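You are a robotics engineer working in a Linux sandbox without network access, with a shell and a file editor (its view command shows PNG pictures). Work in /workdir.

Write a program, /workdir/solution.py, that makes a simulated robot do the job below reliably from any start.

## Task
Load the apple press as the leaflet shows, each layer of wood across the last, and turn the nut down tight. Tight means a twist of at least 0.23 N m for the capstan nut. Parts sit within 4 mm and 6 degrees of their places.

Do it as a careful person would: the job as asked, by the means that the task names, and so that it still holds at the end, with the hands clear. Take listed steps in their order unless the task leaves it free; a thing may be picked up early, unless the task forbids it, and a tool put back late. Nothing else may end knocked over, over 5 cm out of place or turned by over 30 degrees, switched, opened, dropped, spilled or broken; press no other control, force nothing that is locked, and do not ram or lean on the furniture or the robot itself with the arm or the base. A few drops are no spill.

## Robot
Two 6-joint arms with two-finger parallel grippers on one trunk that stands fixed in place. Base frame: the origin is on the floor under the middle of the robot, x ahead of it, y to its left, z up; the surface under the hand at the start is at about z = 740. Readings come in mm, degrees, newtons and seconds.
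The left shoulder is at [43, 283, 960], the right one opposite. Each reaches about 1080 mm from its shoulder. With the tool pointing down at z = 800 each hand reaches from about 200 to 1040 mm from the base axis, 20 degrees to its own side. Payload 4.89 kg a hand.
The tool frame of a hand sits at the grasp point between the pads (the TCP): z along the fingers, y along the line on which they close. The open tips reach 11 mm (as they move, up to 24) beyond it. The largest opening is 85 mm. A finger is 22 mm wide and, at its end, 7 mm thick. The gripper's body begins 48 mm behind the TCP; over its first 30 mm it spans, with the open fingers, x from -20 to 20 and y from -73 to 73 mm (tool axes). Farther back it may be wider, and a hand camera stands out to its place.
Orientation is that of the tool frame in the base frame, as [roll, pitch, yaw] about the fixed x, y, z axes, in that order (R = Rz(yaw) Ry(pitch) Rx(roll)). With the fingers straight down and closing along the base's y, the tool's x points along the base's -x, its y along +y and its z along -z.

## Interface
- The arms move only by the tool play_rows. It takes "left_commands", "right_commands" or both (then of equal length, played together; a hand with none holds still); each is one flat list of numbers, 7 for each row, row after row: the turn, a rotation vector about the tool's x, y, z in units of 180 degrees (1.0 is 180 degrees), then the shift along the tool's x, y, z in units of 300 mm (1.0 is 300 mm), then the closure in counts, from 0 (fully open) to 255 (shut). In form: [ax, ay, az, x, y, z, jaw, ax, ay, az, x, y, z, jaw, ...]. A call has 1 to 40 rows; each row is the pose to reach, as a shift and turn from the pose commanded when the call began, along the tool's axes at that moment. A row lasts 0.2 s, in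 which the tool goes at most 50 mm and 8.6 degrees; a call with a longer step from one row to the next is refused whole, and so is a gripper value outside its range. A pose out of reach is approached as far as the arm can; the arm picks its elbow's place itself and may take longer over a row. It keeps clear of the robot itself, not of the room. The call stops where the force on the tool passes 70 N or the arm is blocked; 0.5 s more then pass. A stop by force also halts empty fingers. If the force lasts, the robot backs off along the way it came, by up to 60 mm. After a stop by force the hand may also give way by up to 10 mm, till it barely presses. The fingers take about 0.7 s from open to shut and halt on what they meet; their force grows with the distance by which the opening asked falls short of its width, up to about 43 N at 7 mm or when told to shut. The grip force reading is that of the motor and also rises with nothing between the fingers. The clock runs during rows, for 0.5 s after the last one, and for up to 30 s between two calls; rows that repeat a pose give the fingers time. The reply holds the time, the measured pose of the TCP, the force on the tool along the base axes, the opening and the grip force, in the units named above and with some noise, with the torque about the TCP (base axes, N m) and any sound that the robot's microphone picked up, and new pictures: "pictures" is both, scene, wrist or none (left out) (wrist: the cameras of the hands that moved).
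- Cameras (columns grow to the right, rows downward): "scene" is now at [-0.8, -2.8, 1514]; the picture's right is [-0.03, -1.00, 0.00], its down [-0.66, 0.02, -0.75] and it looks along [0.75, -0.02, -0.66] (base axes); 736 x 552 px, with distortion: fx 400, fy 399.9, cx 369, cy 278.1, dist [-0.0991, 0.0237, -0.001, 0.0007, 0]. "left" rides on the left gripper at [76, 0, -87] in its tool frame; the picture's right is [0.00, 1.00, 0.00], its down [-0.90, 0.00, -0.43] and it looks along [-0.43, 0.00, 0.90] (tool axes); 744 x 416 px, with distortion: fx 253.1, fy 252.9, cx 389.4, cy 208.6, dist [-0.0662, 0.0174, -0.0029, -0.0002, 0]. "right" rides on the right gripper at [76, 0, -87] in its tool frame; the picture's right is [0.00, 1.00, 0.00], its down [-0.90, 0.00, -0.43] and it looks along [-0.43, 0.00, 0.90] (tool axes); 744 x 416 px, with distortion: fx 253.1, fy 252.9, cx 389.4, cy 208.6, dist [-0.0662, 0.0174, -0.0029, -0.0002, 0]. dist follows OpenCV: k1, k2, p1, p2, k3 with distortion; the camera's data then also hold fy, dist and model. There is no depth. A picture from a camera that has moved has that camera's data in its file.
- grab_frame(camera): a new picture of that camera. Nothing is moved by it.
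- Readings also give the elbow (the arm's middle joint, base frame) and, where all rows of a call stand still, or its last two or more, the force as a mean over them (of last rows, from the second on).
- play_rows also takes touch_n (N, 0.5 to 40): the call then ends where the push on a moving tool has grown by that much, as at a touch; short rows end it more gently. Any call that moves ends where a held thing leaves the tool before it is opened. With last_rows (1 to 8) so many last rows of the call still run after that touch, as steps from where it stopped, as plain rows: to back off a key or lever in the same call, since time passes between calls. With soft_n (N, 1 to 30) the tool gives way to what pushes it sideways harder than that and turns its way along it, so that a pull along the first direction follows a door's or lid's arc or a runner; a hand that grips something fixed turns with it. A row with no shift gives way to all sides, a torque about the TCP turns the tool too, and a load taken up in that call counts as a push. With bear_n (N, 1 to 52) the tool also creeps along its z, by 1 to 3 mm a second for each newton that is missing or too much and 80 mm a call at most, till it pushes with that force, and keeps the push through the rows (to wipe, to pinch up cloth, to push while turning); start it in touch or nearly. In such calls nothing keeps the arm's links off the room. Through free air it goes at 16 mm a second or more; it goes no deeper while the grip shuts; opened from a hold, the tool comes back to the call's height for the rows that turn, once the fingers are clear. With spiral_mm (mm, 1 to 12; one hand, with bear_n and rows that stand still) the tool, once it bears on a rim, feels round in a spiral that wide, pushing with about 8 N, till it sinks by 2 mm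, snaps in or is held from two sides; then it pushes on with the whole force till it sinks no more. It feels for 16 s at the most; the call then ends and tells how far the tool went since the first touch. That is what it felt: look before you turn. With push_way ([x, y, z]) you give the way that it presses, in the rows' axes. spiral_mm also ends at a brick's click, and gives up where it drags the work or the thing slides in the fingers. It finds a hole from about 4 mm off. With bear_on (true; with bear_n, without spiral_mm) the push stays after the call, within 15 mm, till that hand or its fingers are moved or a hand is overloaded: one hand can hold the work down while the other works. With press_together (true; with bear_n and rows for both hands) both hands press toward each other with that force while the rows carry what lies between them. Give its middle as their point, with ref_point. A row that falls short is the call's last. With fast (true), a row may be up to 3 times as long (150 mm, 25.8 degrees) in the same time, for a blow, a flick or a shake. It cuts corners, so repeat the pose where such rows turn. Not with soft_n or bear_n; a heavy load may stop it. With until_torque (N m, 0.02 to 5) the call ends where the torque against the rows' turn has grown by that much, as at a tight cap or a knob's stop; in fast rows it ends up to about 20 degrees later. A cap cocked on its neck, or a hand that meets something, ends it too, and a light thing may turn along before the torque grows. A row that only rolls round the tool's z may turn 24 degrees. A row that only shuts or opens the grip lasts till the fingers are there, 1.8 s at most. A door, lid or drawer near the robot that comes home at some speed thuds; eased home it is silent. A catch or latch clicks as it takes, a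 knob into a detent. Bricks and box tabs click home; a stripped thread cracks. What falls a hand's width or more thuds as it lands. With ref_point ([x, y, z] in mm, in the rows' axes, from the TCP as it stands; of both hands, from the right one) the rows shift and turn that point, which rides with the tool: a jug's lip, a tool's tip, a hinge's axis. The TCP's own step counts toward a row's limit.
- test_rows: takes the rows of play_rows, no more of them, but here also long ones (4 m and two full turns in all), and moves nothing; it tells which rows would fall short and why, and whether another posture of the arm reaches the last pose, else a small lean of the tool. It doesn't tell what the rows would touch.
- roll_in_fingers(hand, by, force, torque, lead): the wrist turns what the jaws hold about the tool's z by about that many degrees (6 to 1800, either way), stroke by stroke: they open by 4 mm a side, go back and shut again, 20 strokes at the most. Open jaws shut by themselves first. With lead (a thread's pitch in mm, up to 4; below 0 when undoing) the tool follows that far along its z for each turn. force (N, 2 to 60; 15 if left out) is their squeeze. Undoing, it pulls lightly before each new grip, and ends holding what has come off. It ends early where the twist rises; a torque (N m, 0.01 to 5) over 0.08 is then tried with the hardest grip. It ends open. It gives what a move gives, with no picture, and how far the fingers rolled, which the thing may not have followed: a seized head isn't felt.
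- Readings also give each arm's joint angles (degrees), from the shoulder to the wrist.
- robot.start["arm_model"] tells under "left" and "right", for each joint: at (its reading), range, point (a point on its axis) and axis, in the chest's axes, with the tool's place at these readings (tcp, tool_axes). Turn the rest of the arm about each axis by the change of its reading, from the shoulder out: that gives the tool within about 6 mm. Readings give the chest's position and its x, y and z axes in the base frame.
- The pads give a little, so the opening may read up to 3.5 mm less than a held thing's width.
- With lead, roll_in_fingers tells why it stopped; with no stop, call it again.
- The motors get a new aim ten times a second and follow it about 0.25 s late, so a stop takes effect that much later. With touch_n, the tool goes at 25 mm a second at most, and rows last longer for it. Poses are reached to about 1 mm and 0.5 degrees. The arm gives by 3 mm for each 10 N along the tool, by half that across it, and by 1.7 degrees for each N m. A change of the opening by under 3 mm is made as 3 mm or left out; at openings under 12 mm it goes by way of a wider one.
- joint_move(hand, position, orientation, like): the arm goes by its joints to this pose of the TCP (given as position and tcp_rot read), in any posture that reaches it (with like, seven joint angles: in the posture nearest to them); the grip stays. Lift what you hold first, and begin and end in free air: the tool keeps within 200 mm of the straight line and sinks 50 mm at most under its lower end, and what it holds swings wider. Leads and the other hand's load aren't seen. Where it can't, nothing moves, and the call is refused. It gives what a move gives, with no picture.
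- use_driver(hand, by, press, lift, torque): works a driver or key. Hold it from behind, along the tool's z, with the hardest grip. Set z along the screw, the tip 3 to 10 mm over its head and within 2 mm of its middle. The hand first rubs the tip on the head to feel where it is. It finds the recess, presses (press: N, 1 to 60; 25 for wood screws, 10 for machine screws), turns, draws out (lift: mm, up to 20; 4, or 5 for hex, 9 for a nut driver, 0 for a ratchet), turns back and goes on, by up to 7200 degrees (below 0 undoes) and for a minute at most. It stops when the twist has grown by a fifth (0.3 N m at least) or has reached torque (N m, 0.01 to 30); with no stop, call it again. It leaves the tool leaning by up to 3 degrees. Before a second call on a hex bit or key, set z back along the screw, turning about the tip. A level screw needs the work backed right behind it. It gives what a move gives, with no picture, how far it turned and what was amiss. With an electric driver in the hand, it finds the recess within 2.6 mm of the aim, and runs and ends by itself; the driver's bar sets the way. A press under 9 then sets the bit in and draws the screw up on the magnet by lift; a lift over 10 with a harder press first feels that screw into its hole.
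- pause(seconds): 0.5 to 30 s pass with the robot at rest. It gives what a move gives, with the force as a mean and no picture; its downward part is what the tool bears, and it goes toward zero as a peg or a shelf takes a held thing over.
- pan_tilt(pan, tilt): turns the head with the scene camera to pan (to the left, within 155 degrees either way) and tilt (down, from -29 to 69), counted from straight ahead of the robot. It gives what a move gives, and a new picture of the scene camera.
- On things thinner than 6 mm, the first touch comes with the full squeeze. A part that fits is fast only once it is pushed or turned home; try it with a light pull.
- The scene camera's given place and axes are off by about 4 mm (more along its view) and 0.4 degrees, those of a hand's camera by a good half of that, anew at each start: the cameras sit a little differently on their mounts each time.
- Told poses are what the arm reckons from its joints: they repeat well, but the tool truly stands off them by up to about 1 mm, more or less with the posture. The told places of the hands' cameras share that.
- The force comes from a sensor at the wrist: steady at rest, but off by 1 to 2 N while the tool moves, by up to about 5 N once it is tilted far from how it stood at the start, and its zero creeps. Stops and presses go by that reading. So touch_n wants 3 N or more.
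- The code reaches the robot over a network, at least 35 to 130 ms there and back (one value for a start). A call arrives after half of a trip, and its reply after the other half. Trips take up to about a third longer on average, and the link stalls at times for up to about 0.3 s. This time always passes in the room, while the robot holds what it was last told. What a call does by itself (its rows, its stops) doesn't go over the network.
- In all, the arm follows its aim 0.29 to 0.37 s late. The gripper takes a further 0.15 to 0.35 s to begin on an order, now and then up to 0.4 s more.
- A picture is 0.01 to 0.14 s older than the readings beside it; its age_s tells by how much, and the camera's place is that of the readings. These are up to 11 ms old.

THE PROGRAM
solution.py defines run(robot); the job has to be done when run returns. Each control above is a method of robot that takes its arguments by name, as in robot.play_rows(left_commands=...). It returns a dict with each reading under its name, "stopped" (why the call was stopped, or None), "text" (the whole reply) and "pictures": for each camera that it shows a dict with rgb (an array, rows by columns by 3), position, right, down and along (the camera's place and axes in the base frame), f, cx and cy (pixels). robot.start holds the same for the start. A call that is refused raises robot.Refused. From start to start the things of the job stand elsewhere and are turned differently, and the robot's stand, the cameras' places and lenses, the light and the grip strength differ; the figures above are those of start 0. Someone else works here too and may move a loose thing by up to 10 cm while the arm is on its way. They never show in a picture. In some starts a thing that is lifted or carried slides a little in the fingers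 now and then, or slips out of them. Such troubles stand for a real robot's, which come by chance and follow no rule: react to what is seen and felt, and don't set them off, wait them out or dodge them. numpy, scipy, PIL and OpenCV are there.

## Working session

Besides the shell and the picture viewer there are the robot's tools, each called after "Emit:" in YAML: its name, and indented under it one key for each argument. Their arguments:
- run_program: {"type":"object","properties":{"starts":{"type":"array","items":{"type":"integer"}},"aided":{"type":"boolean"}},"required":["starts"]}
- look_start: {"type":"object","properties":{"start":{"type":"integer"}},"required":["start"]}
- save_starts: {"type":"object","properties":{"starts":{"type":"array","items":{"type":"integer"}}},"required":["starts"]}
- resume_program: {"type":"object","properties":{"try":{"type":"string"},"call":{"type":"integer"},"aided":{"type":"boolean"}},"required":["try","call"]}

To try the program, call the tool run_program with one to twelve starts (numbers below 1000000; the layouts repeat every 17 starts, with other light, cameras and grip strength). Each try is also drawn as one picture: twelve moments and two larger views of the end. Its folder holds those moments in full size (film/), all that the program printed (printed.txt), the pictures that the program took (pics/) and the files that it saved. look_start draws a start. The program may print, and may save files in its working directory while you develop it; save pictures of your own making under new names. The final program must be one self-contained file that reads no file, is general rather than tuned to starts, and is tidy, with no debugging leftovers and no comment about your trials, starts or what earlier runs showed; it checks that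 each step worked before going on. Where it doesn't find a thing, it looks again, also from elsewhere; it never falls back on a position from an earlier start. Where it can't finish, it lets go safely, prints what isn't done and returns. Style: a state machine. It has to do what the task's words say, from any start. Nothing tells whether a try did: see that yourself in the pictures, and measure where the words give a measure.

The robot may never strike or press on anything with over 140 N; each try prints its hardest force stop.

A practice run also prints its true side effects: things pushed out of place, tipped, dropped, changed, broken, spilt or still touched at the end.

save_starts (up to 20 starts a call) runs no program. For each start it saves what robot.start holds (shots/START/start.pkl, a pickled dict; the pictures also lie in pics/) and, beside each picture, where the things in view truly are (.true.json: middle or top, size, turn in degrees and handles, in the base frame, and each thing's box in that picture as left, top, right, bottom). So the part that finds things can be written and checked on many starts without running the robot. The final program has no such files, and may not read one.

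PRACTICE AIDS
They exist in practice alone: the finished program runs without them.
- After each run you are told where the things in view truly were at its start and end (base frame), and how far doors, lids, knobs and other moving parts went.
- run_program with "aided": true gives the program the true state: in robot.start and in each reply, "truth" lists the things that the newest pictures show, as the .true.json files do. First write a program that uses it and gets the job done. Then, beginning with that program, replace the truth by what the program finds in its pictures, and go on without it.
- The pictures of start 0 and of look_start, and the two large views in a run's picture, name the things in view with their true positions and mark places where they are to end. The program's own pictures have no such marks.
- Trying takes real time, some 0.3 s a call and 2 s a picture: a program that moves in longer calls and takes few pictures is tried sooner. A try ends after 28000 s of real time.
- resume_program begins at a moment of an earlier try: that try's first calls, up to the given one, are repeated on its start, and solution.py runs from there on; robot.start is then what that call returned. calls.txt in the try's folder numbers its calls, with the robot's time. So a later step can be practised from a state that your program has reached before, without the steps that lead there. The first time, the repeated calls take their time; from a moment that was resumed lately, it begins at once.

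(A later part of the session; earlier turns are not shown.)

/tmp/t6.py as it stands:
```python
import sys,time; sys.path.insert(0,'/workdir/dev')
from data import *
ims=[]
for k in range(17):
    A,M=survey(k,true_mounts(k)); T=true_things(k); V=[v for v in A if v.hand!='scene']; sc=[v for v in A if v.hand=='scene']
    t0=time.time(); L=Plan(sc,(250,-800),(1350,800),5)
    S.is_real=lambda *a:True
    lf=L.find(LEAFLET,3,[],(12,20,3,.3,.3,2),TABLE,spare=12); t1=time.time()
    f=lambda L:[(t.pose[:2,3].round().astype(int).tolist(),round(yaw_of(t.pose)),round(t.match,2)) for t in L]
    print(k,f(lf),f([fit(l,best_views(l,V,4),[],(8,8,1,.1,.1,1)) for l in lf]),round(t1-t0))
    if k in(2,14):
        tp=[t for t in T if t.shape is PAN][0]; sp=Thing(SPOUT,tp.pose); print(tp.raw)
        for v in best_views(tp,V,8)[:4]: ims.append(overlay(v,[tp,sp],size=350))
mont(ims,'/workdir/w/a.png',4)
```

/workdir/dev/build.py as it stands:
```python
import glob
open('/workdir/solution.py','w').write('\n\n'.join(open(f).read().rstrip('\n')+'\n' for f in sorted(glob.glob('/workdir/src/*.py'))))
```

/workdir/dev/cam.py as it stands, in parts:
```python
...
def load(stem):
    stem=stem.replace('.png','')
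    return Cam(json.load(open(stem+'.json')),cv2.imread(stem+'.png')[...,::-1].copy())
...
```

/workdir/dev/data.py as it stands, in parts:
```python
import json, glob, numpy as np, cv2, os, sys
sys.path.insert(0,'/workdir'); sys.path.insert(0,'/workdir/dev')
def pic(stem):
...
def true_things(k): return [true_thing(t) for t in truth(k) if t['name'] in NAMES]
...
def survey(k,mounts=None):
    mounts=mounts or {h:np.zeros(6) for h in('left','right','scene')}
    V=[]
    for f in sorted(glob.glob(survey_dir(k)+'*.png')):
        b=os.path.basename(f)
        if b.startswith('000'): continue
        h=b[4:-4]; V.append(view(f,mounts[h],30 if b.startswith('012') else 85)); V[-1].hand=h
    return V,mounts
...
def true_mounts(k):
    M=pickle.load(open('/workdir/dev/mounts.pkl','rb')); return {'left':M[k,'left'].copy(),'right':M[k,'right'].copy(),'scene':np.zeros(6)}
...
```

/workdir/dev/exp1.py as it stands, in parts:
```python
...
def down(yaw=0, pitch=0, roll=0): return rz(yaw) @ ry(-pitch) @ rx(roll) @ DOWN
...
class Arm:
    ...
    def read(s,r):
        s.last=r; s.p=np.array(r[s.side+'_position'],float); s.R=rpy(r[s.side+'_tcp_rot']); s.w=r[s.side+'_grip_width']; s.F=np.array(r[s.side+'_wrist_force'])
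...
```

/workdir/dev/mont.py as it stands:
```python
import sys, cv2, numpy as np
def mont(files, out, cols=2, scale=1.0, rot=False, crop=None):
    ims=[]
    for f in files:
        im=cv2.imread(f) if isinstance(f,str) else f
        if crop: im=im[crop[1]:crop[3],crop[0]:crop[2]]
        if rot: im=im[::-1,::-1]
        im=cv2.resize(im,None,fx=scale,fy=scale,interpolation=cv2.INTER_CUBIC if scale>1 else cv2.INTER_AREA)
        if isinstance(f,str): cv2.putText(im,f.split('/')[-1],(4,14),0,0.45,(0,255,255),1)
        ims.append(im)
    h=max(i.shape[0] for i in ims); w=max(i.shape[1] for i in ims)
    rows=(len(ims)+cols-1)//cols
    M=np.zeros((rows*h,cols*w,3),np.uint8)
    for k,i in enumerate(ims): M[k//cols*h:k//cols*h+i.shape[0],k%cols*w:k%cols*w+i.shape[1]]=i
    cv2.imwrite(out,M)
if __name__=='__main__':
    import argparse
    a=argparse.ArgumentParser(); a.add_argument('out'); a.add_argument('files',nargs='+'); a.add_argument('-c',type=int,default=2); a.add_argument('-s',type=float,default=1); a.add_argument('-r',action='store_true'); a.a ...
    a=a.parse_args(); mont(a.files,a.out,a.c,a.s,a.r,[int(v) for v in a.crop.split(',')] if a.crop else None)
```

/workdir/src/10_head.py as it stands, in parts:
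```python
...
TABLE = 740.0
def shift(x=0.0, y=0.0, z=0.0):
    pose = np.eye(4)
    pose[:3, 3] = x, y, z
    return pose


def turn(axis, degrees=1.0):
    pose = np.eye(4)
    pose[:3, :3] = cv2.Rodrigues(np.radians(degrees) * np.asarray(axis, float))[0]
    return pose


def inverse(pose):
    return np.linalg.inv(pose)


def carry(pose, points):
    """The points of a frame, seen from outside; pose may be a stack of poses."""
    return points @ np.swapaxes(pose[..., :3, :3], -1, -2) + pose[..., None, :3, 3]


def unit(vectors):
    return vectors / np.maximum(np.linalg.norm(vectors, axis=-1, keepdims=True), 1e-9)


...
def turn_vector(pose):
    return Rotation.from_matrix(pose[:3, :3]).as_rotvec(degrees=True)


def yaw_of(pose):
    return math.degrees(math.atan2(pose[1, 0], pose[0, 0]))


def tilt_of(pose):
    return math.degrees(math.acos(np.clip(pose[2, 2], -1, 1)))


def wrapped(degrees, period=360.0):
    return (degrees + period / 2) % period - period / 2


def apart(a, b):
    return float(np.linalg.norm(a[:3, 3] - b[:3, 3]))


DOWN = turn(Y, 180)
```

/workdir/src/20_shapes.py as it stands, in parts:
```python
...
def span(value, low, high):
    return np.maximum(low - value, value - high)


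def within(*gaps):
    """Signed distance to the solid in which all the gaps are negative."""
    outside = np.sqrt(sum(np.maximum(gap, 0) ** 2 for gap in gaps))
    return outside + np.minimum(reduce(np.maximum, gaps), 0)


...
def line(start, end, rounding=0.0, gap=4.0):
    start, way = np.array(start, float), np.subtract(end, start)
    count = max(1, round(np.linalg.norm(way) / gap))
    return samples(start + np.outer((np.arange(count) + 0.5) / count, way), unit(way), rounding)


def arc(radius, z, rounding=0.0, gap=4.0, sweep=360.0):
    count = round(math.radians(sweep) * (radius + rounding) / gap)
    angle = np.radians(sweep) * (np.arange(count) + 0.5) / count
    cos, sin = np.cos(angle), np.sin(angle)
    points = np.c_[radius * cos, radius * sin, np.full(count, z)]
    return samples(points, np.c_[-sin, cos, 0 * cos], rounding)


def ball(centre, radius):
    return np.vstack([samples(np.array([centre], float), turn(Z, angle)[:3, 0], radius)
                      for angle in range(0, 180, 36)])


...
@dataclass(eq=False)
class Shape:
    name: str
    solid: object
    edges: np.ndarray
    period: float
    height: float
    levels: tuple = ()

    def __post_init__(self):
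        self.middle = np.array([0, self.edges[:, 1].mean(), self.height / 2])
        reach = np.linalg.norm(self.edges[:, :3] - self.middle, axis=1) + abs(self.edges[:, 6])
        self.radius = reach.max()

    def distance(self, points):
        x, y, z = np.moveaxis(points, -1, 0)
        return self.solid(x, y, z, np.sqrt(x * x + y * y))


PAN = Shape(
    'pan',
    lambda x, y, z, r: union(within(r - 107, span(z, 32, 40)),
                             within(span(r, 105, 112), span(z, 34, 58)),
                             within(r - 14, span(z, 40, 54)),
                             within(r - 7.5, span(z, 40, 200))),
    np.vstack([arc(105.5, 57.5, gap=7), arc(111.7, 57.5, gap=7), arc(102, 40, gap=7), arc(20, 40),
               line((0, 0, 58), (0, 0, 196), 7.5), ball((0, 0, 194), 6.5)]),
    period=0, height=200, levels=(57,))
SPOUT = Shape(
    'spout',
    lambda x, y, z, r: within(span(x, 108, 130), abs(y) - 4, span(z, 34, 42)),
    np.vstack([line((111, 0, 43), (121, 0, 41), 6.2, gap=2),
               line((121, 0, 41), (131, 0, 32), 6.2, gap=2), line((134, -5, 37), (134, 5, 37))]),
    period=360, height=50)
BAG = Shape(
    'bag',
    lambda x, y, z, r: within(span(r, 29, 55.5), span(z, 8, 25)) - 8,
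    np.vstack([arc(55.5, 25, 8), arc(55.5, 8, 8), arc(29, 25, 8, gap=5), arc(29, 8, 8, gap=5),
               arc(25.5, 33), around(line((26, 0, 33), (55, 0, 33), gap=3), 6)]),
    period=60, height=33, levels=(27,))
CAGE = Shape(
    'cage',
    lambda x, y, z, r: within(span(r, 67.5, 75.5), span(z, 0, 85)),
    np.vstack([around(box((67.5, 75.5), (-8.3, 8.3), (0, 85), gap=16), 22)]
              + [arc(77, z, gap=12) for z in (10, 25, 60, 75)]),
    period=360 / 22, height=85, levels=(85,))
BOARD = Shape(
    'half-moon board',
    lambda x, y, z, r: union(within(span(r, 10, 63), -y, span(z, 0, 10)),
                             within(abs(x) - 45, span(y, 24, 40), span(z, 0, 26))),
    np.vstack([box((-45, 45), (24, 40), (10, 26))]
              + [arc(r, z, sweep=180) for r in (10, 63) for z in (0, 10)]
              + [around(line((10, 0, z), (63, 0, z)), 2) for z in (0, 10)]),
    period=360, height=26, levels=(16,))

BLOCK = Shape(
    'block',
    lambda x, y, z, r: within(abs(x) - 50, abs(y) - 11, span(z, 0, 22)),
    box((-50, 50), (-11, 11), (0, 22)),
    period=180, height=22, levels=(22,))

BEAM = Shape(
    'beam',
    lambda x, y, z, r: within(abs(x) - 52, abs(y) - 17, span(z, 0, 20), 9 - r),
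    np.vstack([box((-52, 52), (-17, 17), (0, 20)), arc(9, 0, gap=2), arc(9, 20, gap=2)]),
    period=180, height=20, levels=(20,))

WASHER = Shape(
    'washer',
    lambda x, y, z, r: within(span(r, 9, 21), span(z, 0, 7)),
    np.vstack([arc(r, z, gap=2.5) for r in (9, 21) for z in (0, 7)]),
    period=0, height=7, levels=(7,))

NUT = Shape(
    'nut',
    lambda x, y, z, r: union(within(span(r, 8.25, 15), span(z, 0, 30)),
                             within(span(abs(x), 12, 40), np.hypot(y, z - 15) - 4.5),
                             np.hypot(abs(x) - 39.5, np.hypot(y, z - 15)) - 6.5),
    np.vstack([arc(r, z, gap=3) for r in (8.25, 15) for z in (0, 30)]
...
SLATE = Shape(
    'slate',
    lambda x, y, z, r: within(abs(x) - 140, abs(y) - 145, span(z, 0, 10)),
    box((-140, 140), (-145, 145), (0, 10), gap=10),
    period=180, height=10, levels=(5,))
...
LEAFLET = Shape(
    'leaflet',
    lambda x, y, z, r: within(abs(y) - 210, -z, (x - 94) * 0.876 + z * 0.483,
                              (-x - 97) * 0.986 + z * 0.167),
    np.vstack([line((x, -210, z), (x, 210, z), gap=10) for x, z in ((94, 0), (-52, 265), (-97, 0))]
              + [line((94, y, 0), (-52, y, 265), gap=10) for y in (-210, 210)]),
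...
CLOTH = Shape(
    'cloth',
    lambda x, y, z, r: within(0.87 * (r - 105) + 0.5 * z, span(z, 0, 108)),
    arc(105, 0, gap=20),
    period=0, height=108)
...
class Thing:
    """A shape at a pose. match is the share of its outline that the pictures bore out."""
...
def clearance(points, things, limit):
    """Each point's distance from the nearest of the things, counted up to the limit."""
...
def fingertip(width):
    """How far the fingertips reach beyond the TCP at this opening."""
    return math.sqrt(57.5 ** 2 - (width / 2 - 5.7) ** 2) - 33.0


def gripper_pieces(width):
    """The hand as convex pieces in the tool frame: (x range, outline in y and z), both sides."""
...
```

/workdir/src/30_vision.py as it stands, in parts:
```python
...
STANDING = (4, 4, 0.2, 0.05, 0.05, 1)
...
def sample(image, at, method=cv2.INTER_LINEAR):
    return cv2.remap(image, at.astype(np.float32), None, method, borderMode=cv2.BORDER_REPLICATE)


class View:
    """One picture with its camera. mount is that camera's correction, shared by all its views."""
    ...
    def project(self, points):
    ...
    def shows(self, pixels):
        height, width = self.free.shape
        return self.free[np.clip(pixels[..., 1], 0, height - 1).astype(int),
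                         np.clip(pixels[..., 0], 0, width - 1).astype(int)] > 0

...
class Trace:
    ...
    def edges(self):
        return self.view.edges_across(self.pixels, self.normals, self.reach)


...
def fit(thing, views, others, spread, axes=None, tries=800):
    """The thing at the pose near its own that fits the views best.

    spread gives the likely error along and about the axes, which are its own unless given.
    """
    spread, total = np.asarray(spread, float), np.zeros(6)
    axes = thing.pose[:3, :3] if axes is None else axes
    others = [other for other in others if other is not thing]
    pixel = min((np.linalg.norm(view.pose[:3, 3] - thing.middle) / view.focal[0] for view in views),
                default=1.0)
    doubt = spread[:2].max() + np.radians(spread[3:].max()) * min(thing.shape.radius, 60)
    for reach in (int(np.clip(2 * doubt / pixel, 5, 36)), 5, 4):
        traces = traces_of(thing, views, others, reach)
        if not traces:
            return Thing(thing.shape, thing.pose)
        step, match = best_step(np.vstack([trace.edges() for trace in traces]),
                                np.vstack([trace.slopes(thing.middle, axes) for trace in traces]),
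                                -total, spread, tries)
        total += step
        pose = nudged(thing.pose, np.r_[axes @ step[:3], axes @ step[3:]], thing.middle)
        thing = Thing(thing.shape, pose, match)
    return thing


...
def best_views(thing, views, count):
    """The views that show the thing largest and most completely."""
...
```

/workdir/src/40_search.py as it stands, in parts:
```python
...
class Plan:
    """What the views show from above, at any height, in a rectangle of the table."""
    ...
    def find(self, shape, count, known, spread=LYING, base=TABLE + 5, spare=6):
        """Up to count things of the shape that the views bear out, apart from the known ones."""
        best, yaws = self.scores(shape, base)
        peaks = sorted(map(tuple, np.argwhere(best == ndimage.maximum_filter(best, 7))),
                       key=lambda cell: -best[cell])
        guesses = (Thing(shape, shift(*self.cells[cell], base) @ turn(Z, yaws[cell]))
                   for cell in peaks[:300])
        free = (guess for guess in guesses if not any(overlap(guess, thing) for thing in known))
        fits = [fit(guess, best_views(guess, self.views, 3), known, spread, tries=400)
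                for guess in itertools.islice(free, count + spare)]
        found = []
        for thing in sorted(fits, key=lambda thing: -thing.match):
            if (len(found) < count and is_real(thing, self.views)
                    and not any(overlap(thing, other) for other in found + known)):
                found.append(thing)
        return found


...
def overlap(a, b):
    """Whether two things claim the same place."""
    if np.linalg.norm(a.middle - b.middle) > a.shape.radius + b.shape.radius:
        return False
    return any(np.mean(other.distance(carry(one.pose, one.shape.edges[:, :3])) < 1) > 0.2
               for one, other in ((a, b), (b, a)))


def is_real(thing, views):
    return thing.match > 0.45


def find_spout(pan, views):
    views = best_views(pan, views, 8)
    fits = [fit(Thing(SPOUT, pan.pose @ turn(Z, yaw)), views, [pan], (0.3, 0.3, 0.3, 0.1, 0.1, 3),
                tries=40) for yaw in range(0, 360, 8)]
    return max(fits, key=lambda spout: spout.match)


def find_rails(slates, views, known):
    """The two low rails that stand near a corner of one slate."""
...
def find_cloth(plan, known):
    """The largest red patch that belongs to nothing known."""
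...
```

View /workdir/w/a.png

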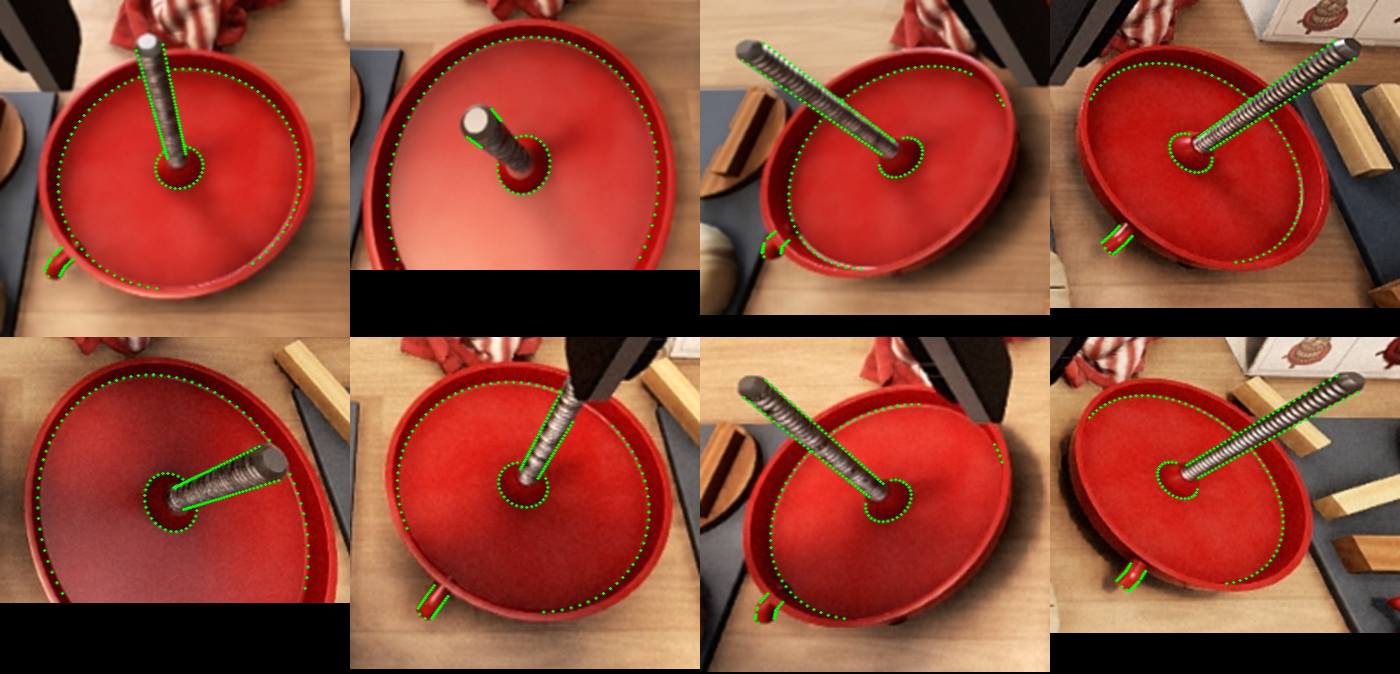

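```bash
cd /workdir; python3 - <<'E'
p='src/20_shapes.py'; s=open(p).read()
s=s.replace("within(span(r, 105, 112), span(z, 34, 58))","within(span(r, 105.5, 111.7), span(z, 34, 57.5))")
s=s.replace("within(r - 7.5, span(z, 40, 200))","within(r - 5.5, span(z, 40, 198)) - 2")
s=s.replace("line((0, 0, 58), (0, 0, 196), 7.5), ball((0, 0, 194), 6.5)]","line((0, 0, 58), (0, 0, 196), 7.5), arc(5.5, 200, gap=2)]")
open(p,'w').write(s)
p='src/40_search.py'; s=open(p).read()
s=s.replace("""        peaks = sorted(map(tuple, np.argwhere(best == ndimage.maximum_filter(best, 7))),
                       key=lambda cell: -best[cell])""","""        tops = best == ndimage.maximum_filter(best, max(7, round(shape.radius / self.cell / 5)))
        peaks = sorted(map(tuple, np.argwhere(tops)), key=lambda cell: -best[cell])""")
s=s.replace("""    if np.linalg.norm(a.middle - b.middle) > a.shape.radius + b.shape.radius:
        return False""","""    if ((a.shape is SLATE) != (b.shape is SLATE)
            or np.linalg.norm(a.middle - b.middle) > a.shape.radius + b.shape.radius):
        return False""")
open(p,'w').write(s)
E
python3 dev/build.py; sed -i 's/spare=12/spare=100/; s/if k in(2,14)/if 0/; /^mont/d; s/LEAFLET,3/LEAFLET,2/' /tmp/t6.py; python3 /tmp/t6.py
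```

```text
0 [([1014, -381], -178, 0.83), ([396, 165], 0, 0.57)] [([1009, -383], -177, 0.78), ([385, 164], 0, 0.3)] 2
1 [([1073, -401], 178, 0.75), ([395, 45], 0, 0.61)] [([1077, -400], 178, 0.71), ([388, 38], -1, 0.16)] 1
2 [([1020, -535], 179, 0.81), ([538, 538], 90, 0.67)] [([1028, -542], 178, 0.69), ([538, 537], 90, 0.8)] 1
3 [([1070, -460], 178, 0.81), ([401, 40], 0, 0.65)] [([1067, -453], 178, 0.67), ([396, 39], 1, 0.16)] 1
4 [([937, -417], 179, 0.79), ([748, 90], -1, 0.5)] [([929, -410], 180, 0.71), ([736, 85], 0, 0.13)] 2
5 [([1080, -445], 177, 0.81), ([403, 45], 0, 0.67)] [([1068, -447], 178, 0.72), ([395, 48], 1, 0.18)] 2
6 [([1145, -382], 179, 0.84), ([505, -15], -1, 0.72)] [([1133, -370], 179, 0.74), ([498, -21], 0, 0.41)] 2
7 [([1009, -475], -178, 0.75), ([402, 185], 0, 0.57)] [([999, -468], -177, 0.68), ([385, 188], 0, 0.32)] 2
8 [([1093, -465], 179, 0.78), ([409, 35], 0, 0.67)] [([1079, -465], 180, 0.66), ([408, 35], -1, 0.13)] 2
9 [([1104, -523], 179, 0.72), ([459, -50], 0, 0.68)] [([1084, -516], 180, 0.44), ([448, -48], 0, 0.28)] 2
10 [([474, 413], 0, 0.88), ([1299, 324], 1, 0.61)] [([472, 416], 0, 0.73), ([1290, 324], 0, 0.89)] 2
11 [([966, -464], 178, 0.8), ([355, -84], 0, 0.57)] [([954, -459], 179, 0.72), ([335, -80], 0, 0.25)] 2
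12 [([1070, -452], -180, 0.81), ([445, 20], -1, 0.67)] [([1073, -452], -179, 0.62), ([448, 21], 0, 0.27)] 2
13 [([1129, -411], 177, 0.86), ([498, -56], 0, 0.73)] [([1123, -416], 177, 0.68), ([499, -56], 0, 0.43)] 2
14 [([1029, -364], 180, 0.82), ([394, -175], 0, 0.67)] [([1029, -366], 180, 0.73), ([385, -179], 0, 0.28)] 2
15 [([1126, -403], 179, 0.8), ([501, -202], 0, 0.72)] [([1120, -403], 179, 0.64), ([497, -207], 0, 0.33)] 2
16 [([1096, -454], -180, 0.78), ([405, 30], 0, 0.69)] [([1080, -449], -179, 0.66), ([394, 30], 1, 0.16)] 1
```

```bash
cd /workdir; cat > /tmp/t7.py <<'E'
import sys,time; sys.path.insert(0,'/workdir/dev')
from data import *
S.is_real=lambda *a:True
SP={BLOCK:[(x,y,22) for x in range(-40,41,10) for y in(-5,5)],BEAM:[(x,y,20) for x in(-45,-35,-25,-15,15,25,35,45) for y in(-8,8)],
 BOARD:[(x,y,z) for x in(-40,-30,-20,20,30,40) for y,z in((8,10),(32,26))],WASHER:[(15*np.cos(a),15*np.sin(a),7) for a in np.arange(0,6.2,.5)]}
def col(t,V):
    out=[]
    for v in best_views(t,V,3):
        px=v.project(carry(t.pose,np.array(SP[t.shape],float))); ok=v.shows(px)
        if ok.sum()<4: continue
        c=np.log(sample(v.image,px[None,ok])[0]); ref=np.log(np.median(v.image[v.free>0],0))
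        out.append(np.r_[np.percentile(c[:,1]-ref[1],25),np.percentile(c[:,0]-c[:,2],25),np.percentile(c[:,0]-c[:,2],75),ref[0]-ref[2]])
    return np.median(out,0) if out else np.zeros(4)
R=[]
for k in map(int,sys.argv[2:]):
    A,M=survey(k,true_mounts(k)); T=true_things(k); V=[v for v in A if v.hand!='scene']
    plan=Plan(V,(380,-700),(1100,600)); known=plan.find(PAN,1,[],STANDING,TABLE); sp=find_spout(known[0],V); tp=[t for t in T if t.shape is PAN][0]
    for sh,n in ((CAGE,1),(BAG,2),(NUT,1),(BOARD,2),(BEAM,1),(BLOCK,2),(WASHER,1)): known+=plan.find(sh,n,known)
    sl=plan.find(SLATE,2,known,STANDING,TABLE); r=find_rails(sl,V,known)
    lf=Plan([v for v in A if v.hand=='scene'],(250,-800),(1350,800),5).find(LEAFLET,1,known,(12,20,3,.3,.3,2),TABLE,spare=100); lf=[fit(l,best_views(l,V,4),[],(8,8,.5,.1,.1,1)) for l in lf]
    c=find_cloth(Plan(A,(250,-800),(1350,800),6),known+lf)
    pickle.dump([(t.shape.name,t.pose,t.match) for t in known+[sp]+sl+r+c+lf],open('/workdir/dev/world%d.pkl'%k,'wb'))
    print(k,'pan',(known[0].middle-tp.middle).round(1),round(known[0].match,2),'spout',round(wrapped(yaw_of(sp.pose)-yaw_of(tp.pose)),1),round(sp.match,2),[round(s.match,2) for s in sl+r])
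    for sh in SP:
        for t in known:
            if t.shape is sh: R.append((sh.name,1,k,t.match,*col(t,V)))
        for t in plan.find(sh,3,known+r+lf): R.append((sh.name,0,k,t.match,*col(t,V)))
pickle.dump(R,open(sys.argv[1],'wb'))
E
export OMP_NUM_THREADS=1 OPENBLAS_NUM_THREADS=1; python3 /tmp/t7.py /tmp/r1 0 1 2 3 4 5 6 7 8 > /tmp/o1 & python3 /tmp/t7.py /tmp/r2 9 10 11 12 13 14 15 16 >/tmp/o2; wait; cat /tmp/o1 /tmp/o2; python3 - <<'E'
import pickle,numpy as np
R=pickle.load(open('/tmp/r1','rb'))+pickle.load(open('/tmp/r2','rb'))
for n in sorted({r[0] for r in R}):
    A=np.array([r[3:] for r in R if r[0]==n and r[1]]); print(n,'true min',A.min(0).round(2),'max',A.max(0).round(2))
    for r in sorted([r for r in R if r[0]==n and not r[1]],key=lambda r:-r[3])[:5]: print('    false',r[2],np.round(r[3:],2))
E
```

```text
0 pan [-0.2 -0.3  0.1] 0.74 spout 0.3 0.68 [0.75, 0.71, 0.7]
1 pan [ 0.4  0.2 -0.1] 0.72 spout -1.0 0.78 [0.73, 0.67, 0.71]
2 pan [ 0.   0.2 -0.1] 0.79 spout 0.5 0.75 [0.75, 0.68, 0.66]
3 pan [-0.3  0.5  0.2] 0.77 spout 0.5 0.76 [0.71, 0.7, 0.65]
4 pan [ 0.  -0.1 -0.3] 0.71 spout -0.4 0.77 [0.71, 0.7, 0.66]
5 pan [0.2 0.6 0.2] 0.77 spout -0.5 0.66 [0.75, 0.71, 0.66]
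6 pan [-0.3  0.3  0. ] 0.77 spout -0.4 0.7 [0.73, 0.48, 0.7]
7 pan [-0.1 -0.5  0. ] 0.77 spout 0.4 0.72 [0.7, 0.69, 0.66]
8 pan [-0.2  0.4  0.3] 0.74 spout 0.0 0.7 [0.73, 0.7, 0.67]
9 pan [-0.2  0.  -0.1] 0.77 spout 0.4 0.7 [0.71, 0.64, 0.65]
10 pan [ 0.7  0.1 -0. ] 0.73 spout 0.2 0.72 [0.69, 0.6, 0.67]
11 pan [ 0.6 -0.  -0.3] 0.72 spout -0.3 0.73 [0.71, 0.63, 0.71]
12 pan [-0.1 -0.3 -0.1] 0.74 spout 0.3 0.67 [0.75, 0.71, 0.69]
13 pan [-0.3 -0.2 -0.1] 0.7 spout 0.6 0.67 [0.65, 0.64, 0.56]
14 pan [0.1 0.  0.1] 0.79 spout 5.7 0.32 [0.76, 0.75, 0.68]
15 pan [0.2 0.5 0. ] 0.7 spout -0.4 0.65 [0.69, 0.64, 0.53]
16 pan [-0.3  0.6  0.1] 0.76 spout -0.3 0.72 [0.75, 0.73, 0.65]
beam true min [ 0.65 -0.06  0.59  0.61  0.41] max [0.84 0.36 0.93 0.97 0.7 ]
    false 5 [ 0.53 -0.87  0.76  0.88  0.56]
    false 8 [ 0.52 -0.93  0.7   0.75  0.43]
    false 6 [ 0.51 -0.56  0.16  0.19  0.64]
    false 6 [ 0.49 -0.82  0.64  0.92  0.64]
    false 16 [ 0.49 -0.73  0.47  0.75  0.47]
block true min [0.64 0.41 0.22 0.26 0.4 ] max [0.85 0.77 0.63 0.65 0.7 ]
    false 4 [ 0.67 -0.84  0.1   0.35  0.5 ]
    false 10 [ 0.65 -0.44  0.48  0.53  0.46]
    false 5 [ 0.64 -0.97  0.79  0.88  0.56]
    false 13 [ 0.63 -0.85 -0.09  0.    0.48]
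    false 15 [ 0.63 -0.68 -0.    0.04  0.42]
half-moon board true min [ 0.55 -0.31  0.07  0.15  0.42] max [0.79 0.46 0.83 0.85 0.65]
    false 16 [ 0.45 -0.84  0.68  1.14  0.47]
    false 2 [ 0.44 -0.49  0.78  0.94  0.54]
    false 2 [ 0.42 -0.05  0.52  0.72  0.61]
    false 6 [ 0.41 -0.76  1.15  1.31  0.64]
    false 5 [ 0.4  -0.66  0.97  1.26  0.62]
washer true min [ 0.65 -0.44  0.04  0.05  0.41] max [0.82 0.43 0.36 0.36 0.68]
    false 10 [ 0.5  -0.02  0.61  0.72  0.46]
    false 13 [ 0.49 -0.92  0.24  0.45  0.5 ]
    false 0 [ 0.46 -0.48  0.94  1.09  0.64]
    false 7 [ 0.43 -1.12  0.14  0.3   0.65]
    false 7 [ 0.39 -0.6   0.89  1.19  0.52]
```

```bash
cd /workdir
python3 - <<'E'
p='src/30_vision.py'; s=open(p).read()
s=s.replace("    doubt = spread[:2].max() + np.radians(spread[3:].max()) * min(thing.shape.radius, 60)\n",
"""    levers = np.cross(axes.T[:, None], carry(thing.pose, thing.shape.edges[:, :3]) - thing.middle)
    doubt = spread[:2].max() + (np.radians(spread[3:]) * abs(levers[..., :2]).max((1, 2))).max()
""")
open(p,'w').write(s)
p='src/40_search.py'; s=open(p).read()
s=s.replace('''def is_real(thing, views):
    return thing.match > 0.45
''','''def is_real(thing, views):
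    """Whether the match is good enough; a block, whose outline is so plain, must be pale too."""
    if thing.shape is not BLOCK or thing.match <= thing.shape.least:
        return thing.match > thing.shape.least
    top = carry(thing.pose, np.array([(x, y, 22.0) for x in range(-40, 41, 10) for y in (-5, 5)]))
    return np.median([np.median(sample(view.image, view.project(top[None]))[..., 1])
                      / np.median(view.image[view.free > 0, 1])
                      for view in best_views(thing, views, 3)] or [0]) > 1
''')
open(p,'w').write(s)
p='src/20_shapes.py'; s=open(p).read()
s=s.replace('''class Shape:
    name: str''','''class Shape:
    """period: the turn after which it looks the same (0 if round). levels: the heights of its
    clearest edges. least: the match from which it counts as found."""
    name: str''')
s=s.replace("    levels: tuple = ()\n","    levels: tuple = ()\n    least: float = 0.45\n")
s=s.replace("height=26, levels=(16,)","height=26, levels=(16,), least=0.48").replace("height=22, levels=(22,)","height=22, levels=(22,), least=0.54").replace("height=20, levels=(20,)","height=20, levels=(20,), least=0.56").replace("height=7, levels=(7,)","height=7, levels=(7,), least=0.55")
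open(p,'w').write(s)
E
cat > src/50_arm.py <<'E'
# ---------------------------------------------------------------------------------------------
# The arms
# ---------------------------------------------------------------------------------------------

OPEN = 85.3
UPPER_ARM, FOREARM, WRIST_SIDE, WRIST_LINK, HAND_LENGTH = 425.0, 392.0, 134.1, 100.0, 242.0
LINK_RADIUS = 55.0
FULL_STRETCH = 811.0
FULL_ROLL = 170.0
TOUCH = 5.0


class Setback(Exception):
    """A step did not work; the job recovers from it if it can."""


class Dropped(Setback):
    pass


@lru_cache(None)
def hand_points(width):
    """Points all over the hand's surface, in the tool frame."""
    points = []
    for (left, right), corners in gripper_pieces(width):
        gap = 4 if max(z for _, z in corners) > 0 else 9
        for a, b in zip(corners, corners[1:] + corners[:1]):
            rim = np.linspace(a, b, math.ceil(math.dist(a, b) / gap), endpoint=False)
            for x in np.linspace(left, right, math.ceil((right - left) / gap) + 1):
                points.append(np.c_[np.full(len(rim), x), rim])
    return np.vstack(points)


def glide(start, goal, step, swing=8.0, long_way=False):
    """Poses along the straight line to the goal, turning about the vertical as far as they can."""
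    *_, z, w = Rotation.from_matrix((goal @ inverse(start))[:3, :3]).as_quat()
    yaw = wrapped(2 * math.degrees(math.atan2(z, w)))
    rest = turn_vector(turn(Z, -yaw) @ goal @ inverse(start))
    if long_way:
        yaw -= math.copysign(360, yaw)
    count = math.ceil(max(apart(start, goal) / step, (abs(yaw) + np.linalg.norm(rest)) / swing, 1))
    poses = []
    for share in np.arange(1, count + 1) / count:
        pose = turn(Z, share * yaw) @ turn(rest, share) @ start
        pose[:3, 3] = start[:3, 3] + share * (goal[:3, 3] - start[:3, 3])
        poses.append(pose)
    return poses


class Arm:
    def __init__(self, robot, side):
        self.robot, self.side = robot, side
        self.sign = 1 if side == 'left' else -1
        self.base = np.add(robot.start['chest position'], robot.start['arm_model'][side]['point'][0])
        self.home = shift(400, self.sign * 560, TABLE + 410) @ DOWN
        self.mount = np.zeros(6)
        self.read(robot.start)
        self.opening = self.width

    def read(self, reply):
        self.pose = shift(*reply[f'{self.side}_position'])
        self.pose[:3, :3] = Rotation.from_euler('xyz', reply[f'{self.side}_tcp_rot'], True).as_matrix()
        self.width = reply[f'{self.side}_grip_width']
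        self.force = np.array(reply.get(f'{self.side}_mean force', reply[f'{self.side}_wrist_force']))
        self.torque = np.array(reply[f'{self.side}_torque'])

    def posture(self, poses):
        """For each tool pose: how far the arm stretches, the wrist's roll, points along its links."""
        fingers = poses[..., :3, 2]
        wrist = poses[..., :3, 3] - HAND_LENGTH * fingers
        x, y, _ = np.moveaxis(wrist - self.base, -1, 0)
        heading = np.arctan2(y, x) + self.sign * np.arcsin(np.minimum(WRIST_SIDE / np.hypot(x, y), 1))
        ahead = np.stack([np.cos(heading), np.sin(heading), 0 * heading], -1)
        sideways = np.cross(Z, ahead)
        link = unit(np.cross(fingers, sideways))
        inner = wrist - WRIST_LINK * link
        joint = inner + self.sign * WRIST_SIDE * sideways
        out, up = ((joint - self.base) * ahead).sum(-1), joint[..., 2] - self.base[2]
        stretch = np.hypot(out, up)
        bend = (UPPER_ARM ** 2 + stretch ** 2 - FOREARM ** 2) / (2 * UPPER_ARM * stretch)
        rise = (np.arctan2(up, out) + np.arccos(np.clip(bend, -1, 1)))[..., None]
        elbow = self.base + UPPER_ARM * (np.cos(rise) * ahead + np.sin(rise) * Z)
        roll = np.degrees(np.arctan2((link * poses[..., :3, 1]).sum(-1),
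                                     -(link * poses[..., :3, 0]).sum(-1)))
        chain = [elbow, joint, inner, wrist, wrist + 80 * fingers]
        links = [a + share * (b - a) for a, b in zip(chain, chain[1:]) for share in (0.4, 0.7, 1)]
        return stretch, roll, np.stack(links, -2)

    def strain(self, poses):
        """How awkward each pose is for the arm; infinite where it is out of reach."""
        stretch, roll, _ = self.posture(poses)
        across = -self.sign * poses[..., 1, 3]
        cost = (np.maximum(stretch - 740, 0) / 35) ** 2 + (np.maximum(abs(roll) - 120, 0) / 35) ** 2
        possible = (span(stretch, 250, FULL_STRETCH) < 0) & (abs(roll) < FULL_ROLL) & (across < 330)
        return np.where(possible, cost + np.maximum(across, 0) / 100, np.inf)

    def can_follow(self, poses):
        poses = np.array(poses)
        unbroken = abs(np.diff(self.posture(poses)[1])).max(initial=0) < 90
        return unbroken and np.isfinite(self.strain(poses)).all()

    def play(self, poses, **options):
        """Play the poses as rows. True if a touch or a torque that was asked for ended them."""
        closure = 255 * (1 - min(self.opening, OPEN) / OPEN)
        poses = list(poses)
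        while poses:
            origin, rows = inverse(self.pose), []
            while poses and len(rows) < 40:
                local = origin @ poses[0]
                if rows and np.linalg.norm(turn_vector(local)) > 160:
                    break
                rows.append([*turn_vector(local) / 180, *local[:3, 3] / 300, closure])
                goal = poses.pop(0)
            try:
                reply = self.robot.play_rows(**{f'{self.side}_commands': np.ravel(rows).tolist()},
                                             pictures='none', **options)
            except self.robot.Refused as refusal:
                raise Setback(f'the {self.side} arm refused a move: {refusal}') from refusal
            self.read(reply)
            stopped = reply['stopped']
            if stopped and 'left the tool' in stopped:
                raise Dropped(stopped)
            if stopped and options and 'asked' in stopped:
                return True
            if stopped or apart(self.pose, goal) > 12:
                raise Setback(f'the {self.side} arm fell short: {stopped or "out of reach"}')
        return False

    def move(self, goal, step=20.0):
        self.play(glide(self.pose, goal, step) + [goal])

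    def feel(self, goal, step=5.0, touch=TOUCH):
        """Move slowly toward the goal. True if something was touched on the way."""
        return self.play(glide(self.pose, goal, step, swing=3), touch_n=touch)

    def grip(self, opening):
        self.opening = opening
        self.play([self.pose] * 3)

    def look(self):
        reply = self.robot.grab_frame(camera=self.side)
        return View(reply['pictures'][self.side], self.mount, self.pose, self.width)
E
cat > src/60_plan.py <<'E'
# ---------------------------------------------------------------------------------------------
# Planning: grips, routes and places to look from
# ---------------------------------------------------------------------------------------------

STANDOFF = 85.0
WITHDRAW = 32.0
OVER_PARTS = TABLE + 125
OVER_SPINDLE = TABLE + PAN.height


@dataclass(eq=False)
class Grip:
    """The tool's pose in a part's frame, the part's width there, and the opening to come with."""
    pose: np.ndarray
    width: float
    opening: float
    cost: float


def pinches(frame, width, cost, leans=(0,), gaps=(16, 8)):
    """Grips with the fingertips no lower than the frame's origin, closing along its y."""
    for lean, gap, flip in itertools.product(leans, gaps, (0, 180)):
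        tips = frame @ shift(z=11 * math.sin(math.radians(abs(lean)))) @ turn(Y, lean) @ turn(Z, flip)
        yield Grip(tips @ DOWN @ shift(z=-fingertip(width)), width, width + gap,
                   cost + (lean / 20) ** 2 + 2 * (gap < gaps[0]))


@lru_cache(None)
def grips_for(shape):
    leans = (0, -12, 12, -22, 22, -32, 32)
    kinds = {
        BAG: (pinches(turn(Z, spin) @ shift(0, 41, 14) @ turn(X, -18), 48, 0, gaps=(12,))
              for spin in range(0, 360, 15)),
        CAGE: (pinches(turn(Z, slat * CAGE.period) @ shift(72, 0, 69) @ turn(Z, 90), 11, 0, gaps=(17,))
               for slat in range(22)),
        BOARD: (pinches(shift(x, 32, 12), 16, (x / 25) ** 2, leans) for x in range(-32, 33, 8)),
        BLOCK: (pinches(shift(x, 0, 4), 22, (x / 25) ** 2, leans) for x in range(-36, 37, 9)),
        BEAM: (pinches(shift(x, 0, 3.5), 34, (x / 15) ** 2, leans) for x in range(-30, 31, 10)),
        WASHER: (pinches(turn(Z, spin) @ shift(z=1.8), 42, 0, (0, -7, 7, -13, 13), (14, 7))
                 for spin in range(0, 180, 12)),
        NUT: (pinches(turn(Z, spin) @ shift(z=5), 30, (spin / 20) ** 2, leans[:5])
              for spin in (0, -14, 14, -28, 28))}
    return [grip for kind in kinds[shape] for grip in kind]


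def lookalikes(shape, pose):
    """The poses in which a part would count as lying at this one."""
    period = 20 if shape in (WASHER, NUT) else shape.period
    return [pose @ turn(Z, k * period) for k in range(round(360 / period))]


def raised(pose, height):
    return shift(z=height) @ pose


def backed(pose, distance):
    return pose @ shift(z=-distance)


def gaps_along(arm, poses, points, things):
    """How near the tool's points and the arm's links come to the table and to each thing."""
    poses = np.array(poses)
    points, links = carry(poses, points), arm.posture(poses)[2]
    gaps = [points[..., 2].min() - TABLE]
    for thing in things:
        gap = min(clearance(points, [thing], 30).min(),
                  clearance(links, [thing], 30 + LINK_RADIUS).min() - LINK_RADIUS)
        gaps.append(max(gap, 2) if thing.shape is CLOTH else gap - 3 * (thing.shape is LEAFLET))
    return np.array(gaps)


def crowding(arm, poses, width, things):
    """The cost of taking the hand through these poses; infinite if it would touch something."""
    gaps = gaps_along(arm, poses, hand_points(round(width)), things)
    return np.inf if gaps.min() < 0.3 else np.maximum(10 / (gaps + 0.5) - 0.5, 0).sum()


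def picking_cost(arm, thing, grip, things):
    tool = thing.pose @ grip.pose
    way_in = [backed(tool, distance) for distance in (0, 12, 30, STANDOFF)]
    way_out = [raised(tool, height) for height in (0, 30, 70)]
    return (crowding(arm, way_in, grip.opening, things)
            + crowding(arm, way_out, grip.width, [other for other in things if other is not thing]))


def placing_cost(arm, tool, width, things):
    way = [raised(tool, height) for height in (0, 12, 25, 40, 60, 85)]
    way += [raised(backed(tool, WITHDRAW), height) for height in (0, 30, 60)]
    return crowding(arm, way + [backed(tool, WITHDRAW / 2)], width + 5, things)


@dataclass(eq=False)
class Transfer:
    """Which arm takes which thing by which grip, and where the thing is set down."""
    arm: Arm
    thing: Thing
    grip: Grip
    target: np.ndarray
    cost: float = 0.0


def plan_transfer(arms, thing, targets, clear_height, things, shunned):
    """The cheapest way to bring the thing to one of the targets, coming down from clear_height."""
    grips = grips_for(thing.shape)
    tools = np.array([grip.pose for grip in grips])
    picks, places = thing.pose @ tools, np.array(targets)[:, None] @ tools
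    hovers = raised(places, clear_height - targets[0][2, 3])
    grip_costs = np.array([grip.cost + 4 * shunned.count(grip) for grip in grips])
    costs = np.array([grip_costs + arm.strain(picks) + 0.3 * arm.strain(raised(picks, 70))
                      + 0.3 * arm.strain(places) + arm.strain(hovers) for arm in arms])
    others = [other for other in things if other is not thing]
    pick = lru_cache(None)(lambda a, g: picking_cost(arms[a], thing, grips[g], things))
    best, tried = None, 0
    for flat in np.argsort(costs, axis=None):
        a, t, g = np.unravel_index(flat, costs.shape)
        limit = best.cost if best else np.inf
        if costs[a, t, g] >= limit or (best and tried > 250):
            break
        cost = costs[a, t, g] + pick(a, g)
        if cost < limit:
            tried += 1
            cost += placing_cost(arms[a], places[t, g], grips[g].width, others)
        if cost < limit:
            best = Transfer(arms[a], thing, grips[g], targets[t], cost)
    return best


def plan_route(arm, goal, things, load=None):
    """Poses that lead the hand, and its load (a thing in the tool frame), round everything."""
    points = np.vstack([hand_points(round(width))[::3] for width in (arm.width, arm.opening or arm.width)]
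                       + ([carry(load.pose, load.shape.edges[::2, :3])] if load else []))
    ends = [arm.pose, goal]
    needed = np.minimum(np.minimum(*(gaps_along(arm, [end], points, things) for end in ends)) - 3, 22)
    lowest = [carry(end, points)[:, 2].min() for end in ends]
    floor = OVER_PARTS if apart(*ends) > 120 else min(lowest)
    for inward, extra, long_way in sorted(itertools.product((0, 100, 200), (0, 50, 110, 170), (False, True)),
                                          key=lambda option: option[0] + option[1] + 40 * option[2]):
        high = [raised(end, max(floor + extra - low, 0)) for end, low in zip(ends, lowest)]
        near = [shift(*inward * unit((arm.base - end[:3, 3]) * (1, 1, 0))) @ end for end in high]
        corners = [arm.pose, *near, goal] if inward else [arm.pose, *high, goal]
        poses = []
        for leg, (a, b) in enumerate(zip(corners, corners[1:])):
            if leg == 1 or apart(a, b) > 0.1:
                poses += glide(a, b, 30 if load else 45, long_way=long_way and leg == 1) + [b]
        if arm.can_follow(poses) and (gaps_along(arm, poses, points, things) >= needed).all():
            return poses
    raise Setback(f'no free way for the {arm.side} arm')


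def plan_lookout(arms, point, distance, things, earlier=()):
    """An arm and a pose from which its camera sees the point, from another side than earlier views."""
    aim = shift(*-np.array([76 - 0.33 * distance, 0, -87 + 0.94 * distance]))
    poses = np.array([shift(*point) @ turn(Z, yaw) @ turn(Y, lean) @ turn(X, roll) @ DOWN @ aim
                      for yaw in range(0, 360, 20) for lean in (0, -12, 12, -24, 24)
                      for roll in (0, -15, 15)])
    eyes = carry(poses, np.array([[76.0, 0, -87]]))[:, 0]
    sights = unit(eyes - point)
    common = 6 * (1 + poses[:, 2, 2]) + 8 * (1 - sights[:, 2])
    for view in earlier:
        common += 6 * np.exp(20 * (sights @ unit(view.pose[:3, 3] - point) - 1))
    costs = np.array([common + arm.strain(poses) + np.linalg.norm(poses[:, :3, 3] - arm.pose[:3, 3], axis=1) / 400
                      + abs(arm.posture(poses)[1] - arm.posture(arm.pose)[1]) / 200 for arm in arms])
    for flat in np.argsort(costs, axis=None)[:np.isfinite(costs).sum()]:
        a, k = np.unravel_index(flat, costs.shape)
        if gaps_along(arms[a], [poses[k]], hand_points(round(OPEN)), things).min() > 20:
            return arms[a], poses[k]
    raise Setback('no place to look from')
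E
python3 dev/build.py; cat >> dev/data.py <<'E'
class FakeRobot:
    class Refused(Exception): pass
    def __init__(s,k): s.start=pickle.load(open('/workdir/shots/%d/start.pkl'%k,'rb'))
SHAPES={v.name:v for v in vars(S).values() if isinstance(v,Shape)}
def world(k): return [Thing(SHAPES[n],p,m) for n,p,m in pickle.load(open('/workdir/dev/world%d.pkl'%k,'rb'))]
E
cat > /tmp/t8.py <<'E'
import sys,time; sys.path.insert(0,'/workdir/dev')
from data import *
r=FakeRobot(0); arms=[Arm(r,'left'),Arm(r,'right')]
if len(sys.argv)<2:
  for a in arms: st,ro,L=a.posture(a.pose); print(st,ro,r.start[a.side+'_joint angles'],L[2],r.start[a.side+'_elbow'])
ST=[(BAG,shift(z=40)),(BAG,shift(z=73)),(CAGE,shift(z=40)),(BOARD,shift(0,1.2,106)),(BOARD,turn(Z,180)@shift(0,1.2,106)),(BLOCK,shift(30,0,132)@turn(Z,90)),(BLOCK,shift(-30,0,132)@turn(Z,90)),(BEAM,shift(z=154)),(WASHER,shift(z=174)),(NUT,shift(z=193))]
for k in map(int,sys.argv[1:]):
    W=world(k); sp=[t for t in W if t.shape is SPOUT][0]; F=sp.pose@turn(Z,135); done=[]; out=[]; t0=time.time()
    for sh,P in ST:
        tg=lookalikes(sh,F@P)
        if sh is BAG: pass
        plans=[plan_transfer(arms,t,tg,OVER_SPINDLE+10,W,[]) for t in W if t.shape is sh and t not in done]
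        plans=[p for p in plans if p]
        if not plans: out.append(sh.name[:4]+':NONE'); t=[t for t in W if t.shape is sh and t not in done][0]; t.pose=tg[0]; done.append(t); continue
        p=min(plans,key=lambda p:p.cost); g=p.grip
        out.append('%s:%s%.0f(%.0f,%.0f)'%(sh.name[:4],p.arm.side[0],p.cost,180-tilt_of(g.pose),g.opening-g.width)); p.thing.pose=p.target; done.append(p.thing)
    print(k,' '.join(out),round(time.time()-t0))
E
python3 /tmp/t8.py; export OMP_NUM_THREADS=1 OPENBLAS_NUM_THREADS=1; python3 /tmp/t8.py 0 1 2 3 4 5 6 7 8 > /tmp/o1 & python3 /tmp/t8.py 9 10 11 12 13 14 15 16 >/tmp/o2; wait; cat /tmp/o1 /tmp/o2
```

```text
540.5025519528663 -7.175898898368168 [7.3, -2.3, 0.0, 97.3, 95.0, 90.0, 7.2] [ 430.68863105  372.58493682 1350.6       ] [41.9, 414.8, 1385.1]
567.7467976994759 7.926248441347315 [7.9, 6.7, 0.0, 92.0, 98.6, 90.0, 7.9] [ 492.49176585 -360.66787803 1323.1       ] [108.0, -406.0, 1382.0]
0 bag:NONE bag:NONE cage:l5(0,17) half:l8(22,16) half:l8(22,16) bloc:r9(12,16) bloc:r9(12,16) beam:r5(12,16) wash:r9(7,14) nut:r8(22,16) 19
1 bag:NONE bag:NONE cage:l5(0,17) half:l7(22,16) half:NONE bloc:r9(12,16) bloc:r10(12,16) beam:r6(12,16) wash:r15(13,14) nut:r4(12,16) 14
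2 bag:NONE bag:NONE cage:l10(0,17) half:r8(22,16) half:l10(22,16) bloc:r8(12,16) bloc:r11(0,16) beam:r7(0,16) wash:r11(7,14) nut:r4(12,16) 23
3 bag:NONE bag:NONE cage:l6(0,17) half:l9(22,16) half:l8(12,16) bloc:r8(12,16) bloc:r10(0,16) beam:r7(0,16) wash:r8(13,14) nut:r4(12,16) 14
4 bag:NONE bag:NONE cage:l5(0,17) half:l8(22,16) half:l8(22,16) bloc:r9(12,16) bloc:NONE beam:r7(12,16) wash:r8(7,14) nut:r4(12,16) 27
5 bag:NONE bag:NONE cage:l5(0,17) half:l8(22,16) half:l8(22,16) bloc:r9(0,16) bloc:r10(0,16) beam:r6(12,16) wash:r9(13,14) nut:r4(12,16) 18
6 bag:NONE bag:NONE cage:l7(0,17) half:l21(32,16) half:NONE bloc:r9(12,16) bloc:r10(12,16) beam:r8(22,16) wash:r13(13,14) nut:r8(22,16) 10
7 bag:NONE bag:NONE cage:l5(0,17) half:l8(22,16) half:l9(22,16) bloc:r8(12,16) bloc:r10(0,16) beam:r6(12,16) wash:r7(13,14) nut:r3(0,16) 21
8 bag:NONE bag:NONE cage:l6(0,17) half:l10(22,16) half:l9(22,16) bloc:r10(0,16) bloc:r10(12,16) beam:r9(12,16) wash:r7(13,14) nut:r4(12,16) 16
9 bag:NONE bag:NONE cage:l5(0,17) half:l8(12,16) half:r11(22,16) bloc:r8(12,16) bloc:r8(12,16) beam:r8(12,16) wash:r11(7,14) nut:r5(12,16) 19
10 bag:NONE bag:NONE cage:r5(0,17) half:r8(22,16) half:r8(22,16) bloc:l10(0,16) bloc:l10(12,16) beam:l8(0,16) wash:l10(7,14) nut:l3(0,16) 20
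11 bag:NONE bag:NONE cage:l5(0,17) half:l8(22,16) half:l9(22,16) bloc:r8(12,16) bloc:r9(12,16) beam:r8(12,16) wash:r14(7,14) nut:r3(12,16) 26
12 bag:NONE bag:NONE cage:l6(0,17) half:l10(22,16) half:l8(22,16) bloc:r8(12,16) bloc:r8(12,16) beam:r5(12,16) wash:r10(7,14) nut:r4(12,16) 15
13 bag:NONE bag:NONE cage:l6(0,17) half:l12(32,16) half:NONE bloc:r8(12,16) bloc:r11(12,16) beam:r15(12,16) wash:r5(13,14) nut:r3(12,16) 11
14 bag:NONE bag:NONE cage:l5(0,17) half:l8(12,16) half:l8(12,16) bloc:r9(12,16) bloc:r10(12,16) beam:r6(12,16) wash:r6(13,14) nut:r4(12,16) 17
15 bag:NONE bag:NONE cage:l8(0,17) half:l10(32,16) half:NONE bloc:r8(12,16) bloc:r8(12,16) beam:r10(12,16) wash:r8(13,14) nut:r5(12,16) 10
16 bag:NONE bag:NONE cage:l7(0,17) half:l12(32,16) half:l8(22,16) bloc:r9(12,16) bloc:r10(12,16) beam:NONE wash:r4(7,14) nut:r5(12,16) 12
```

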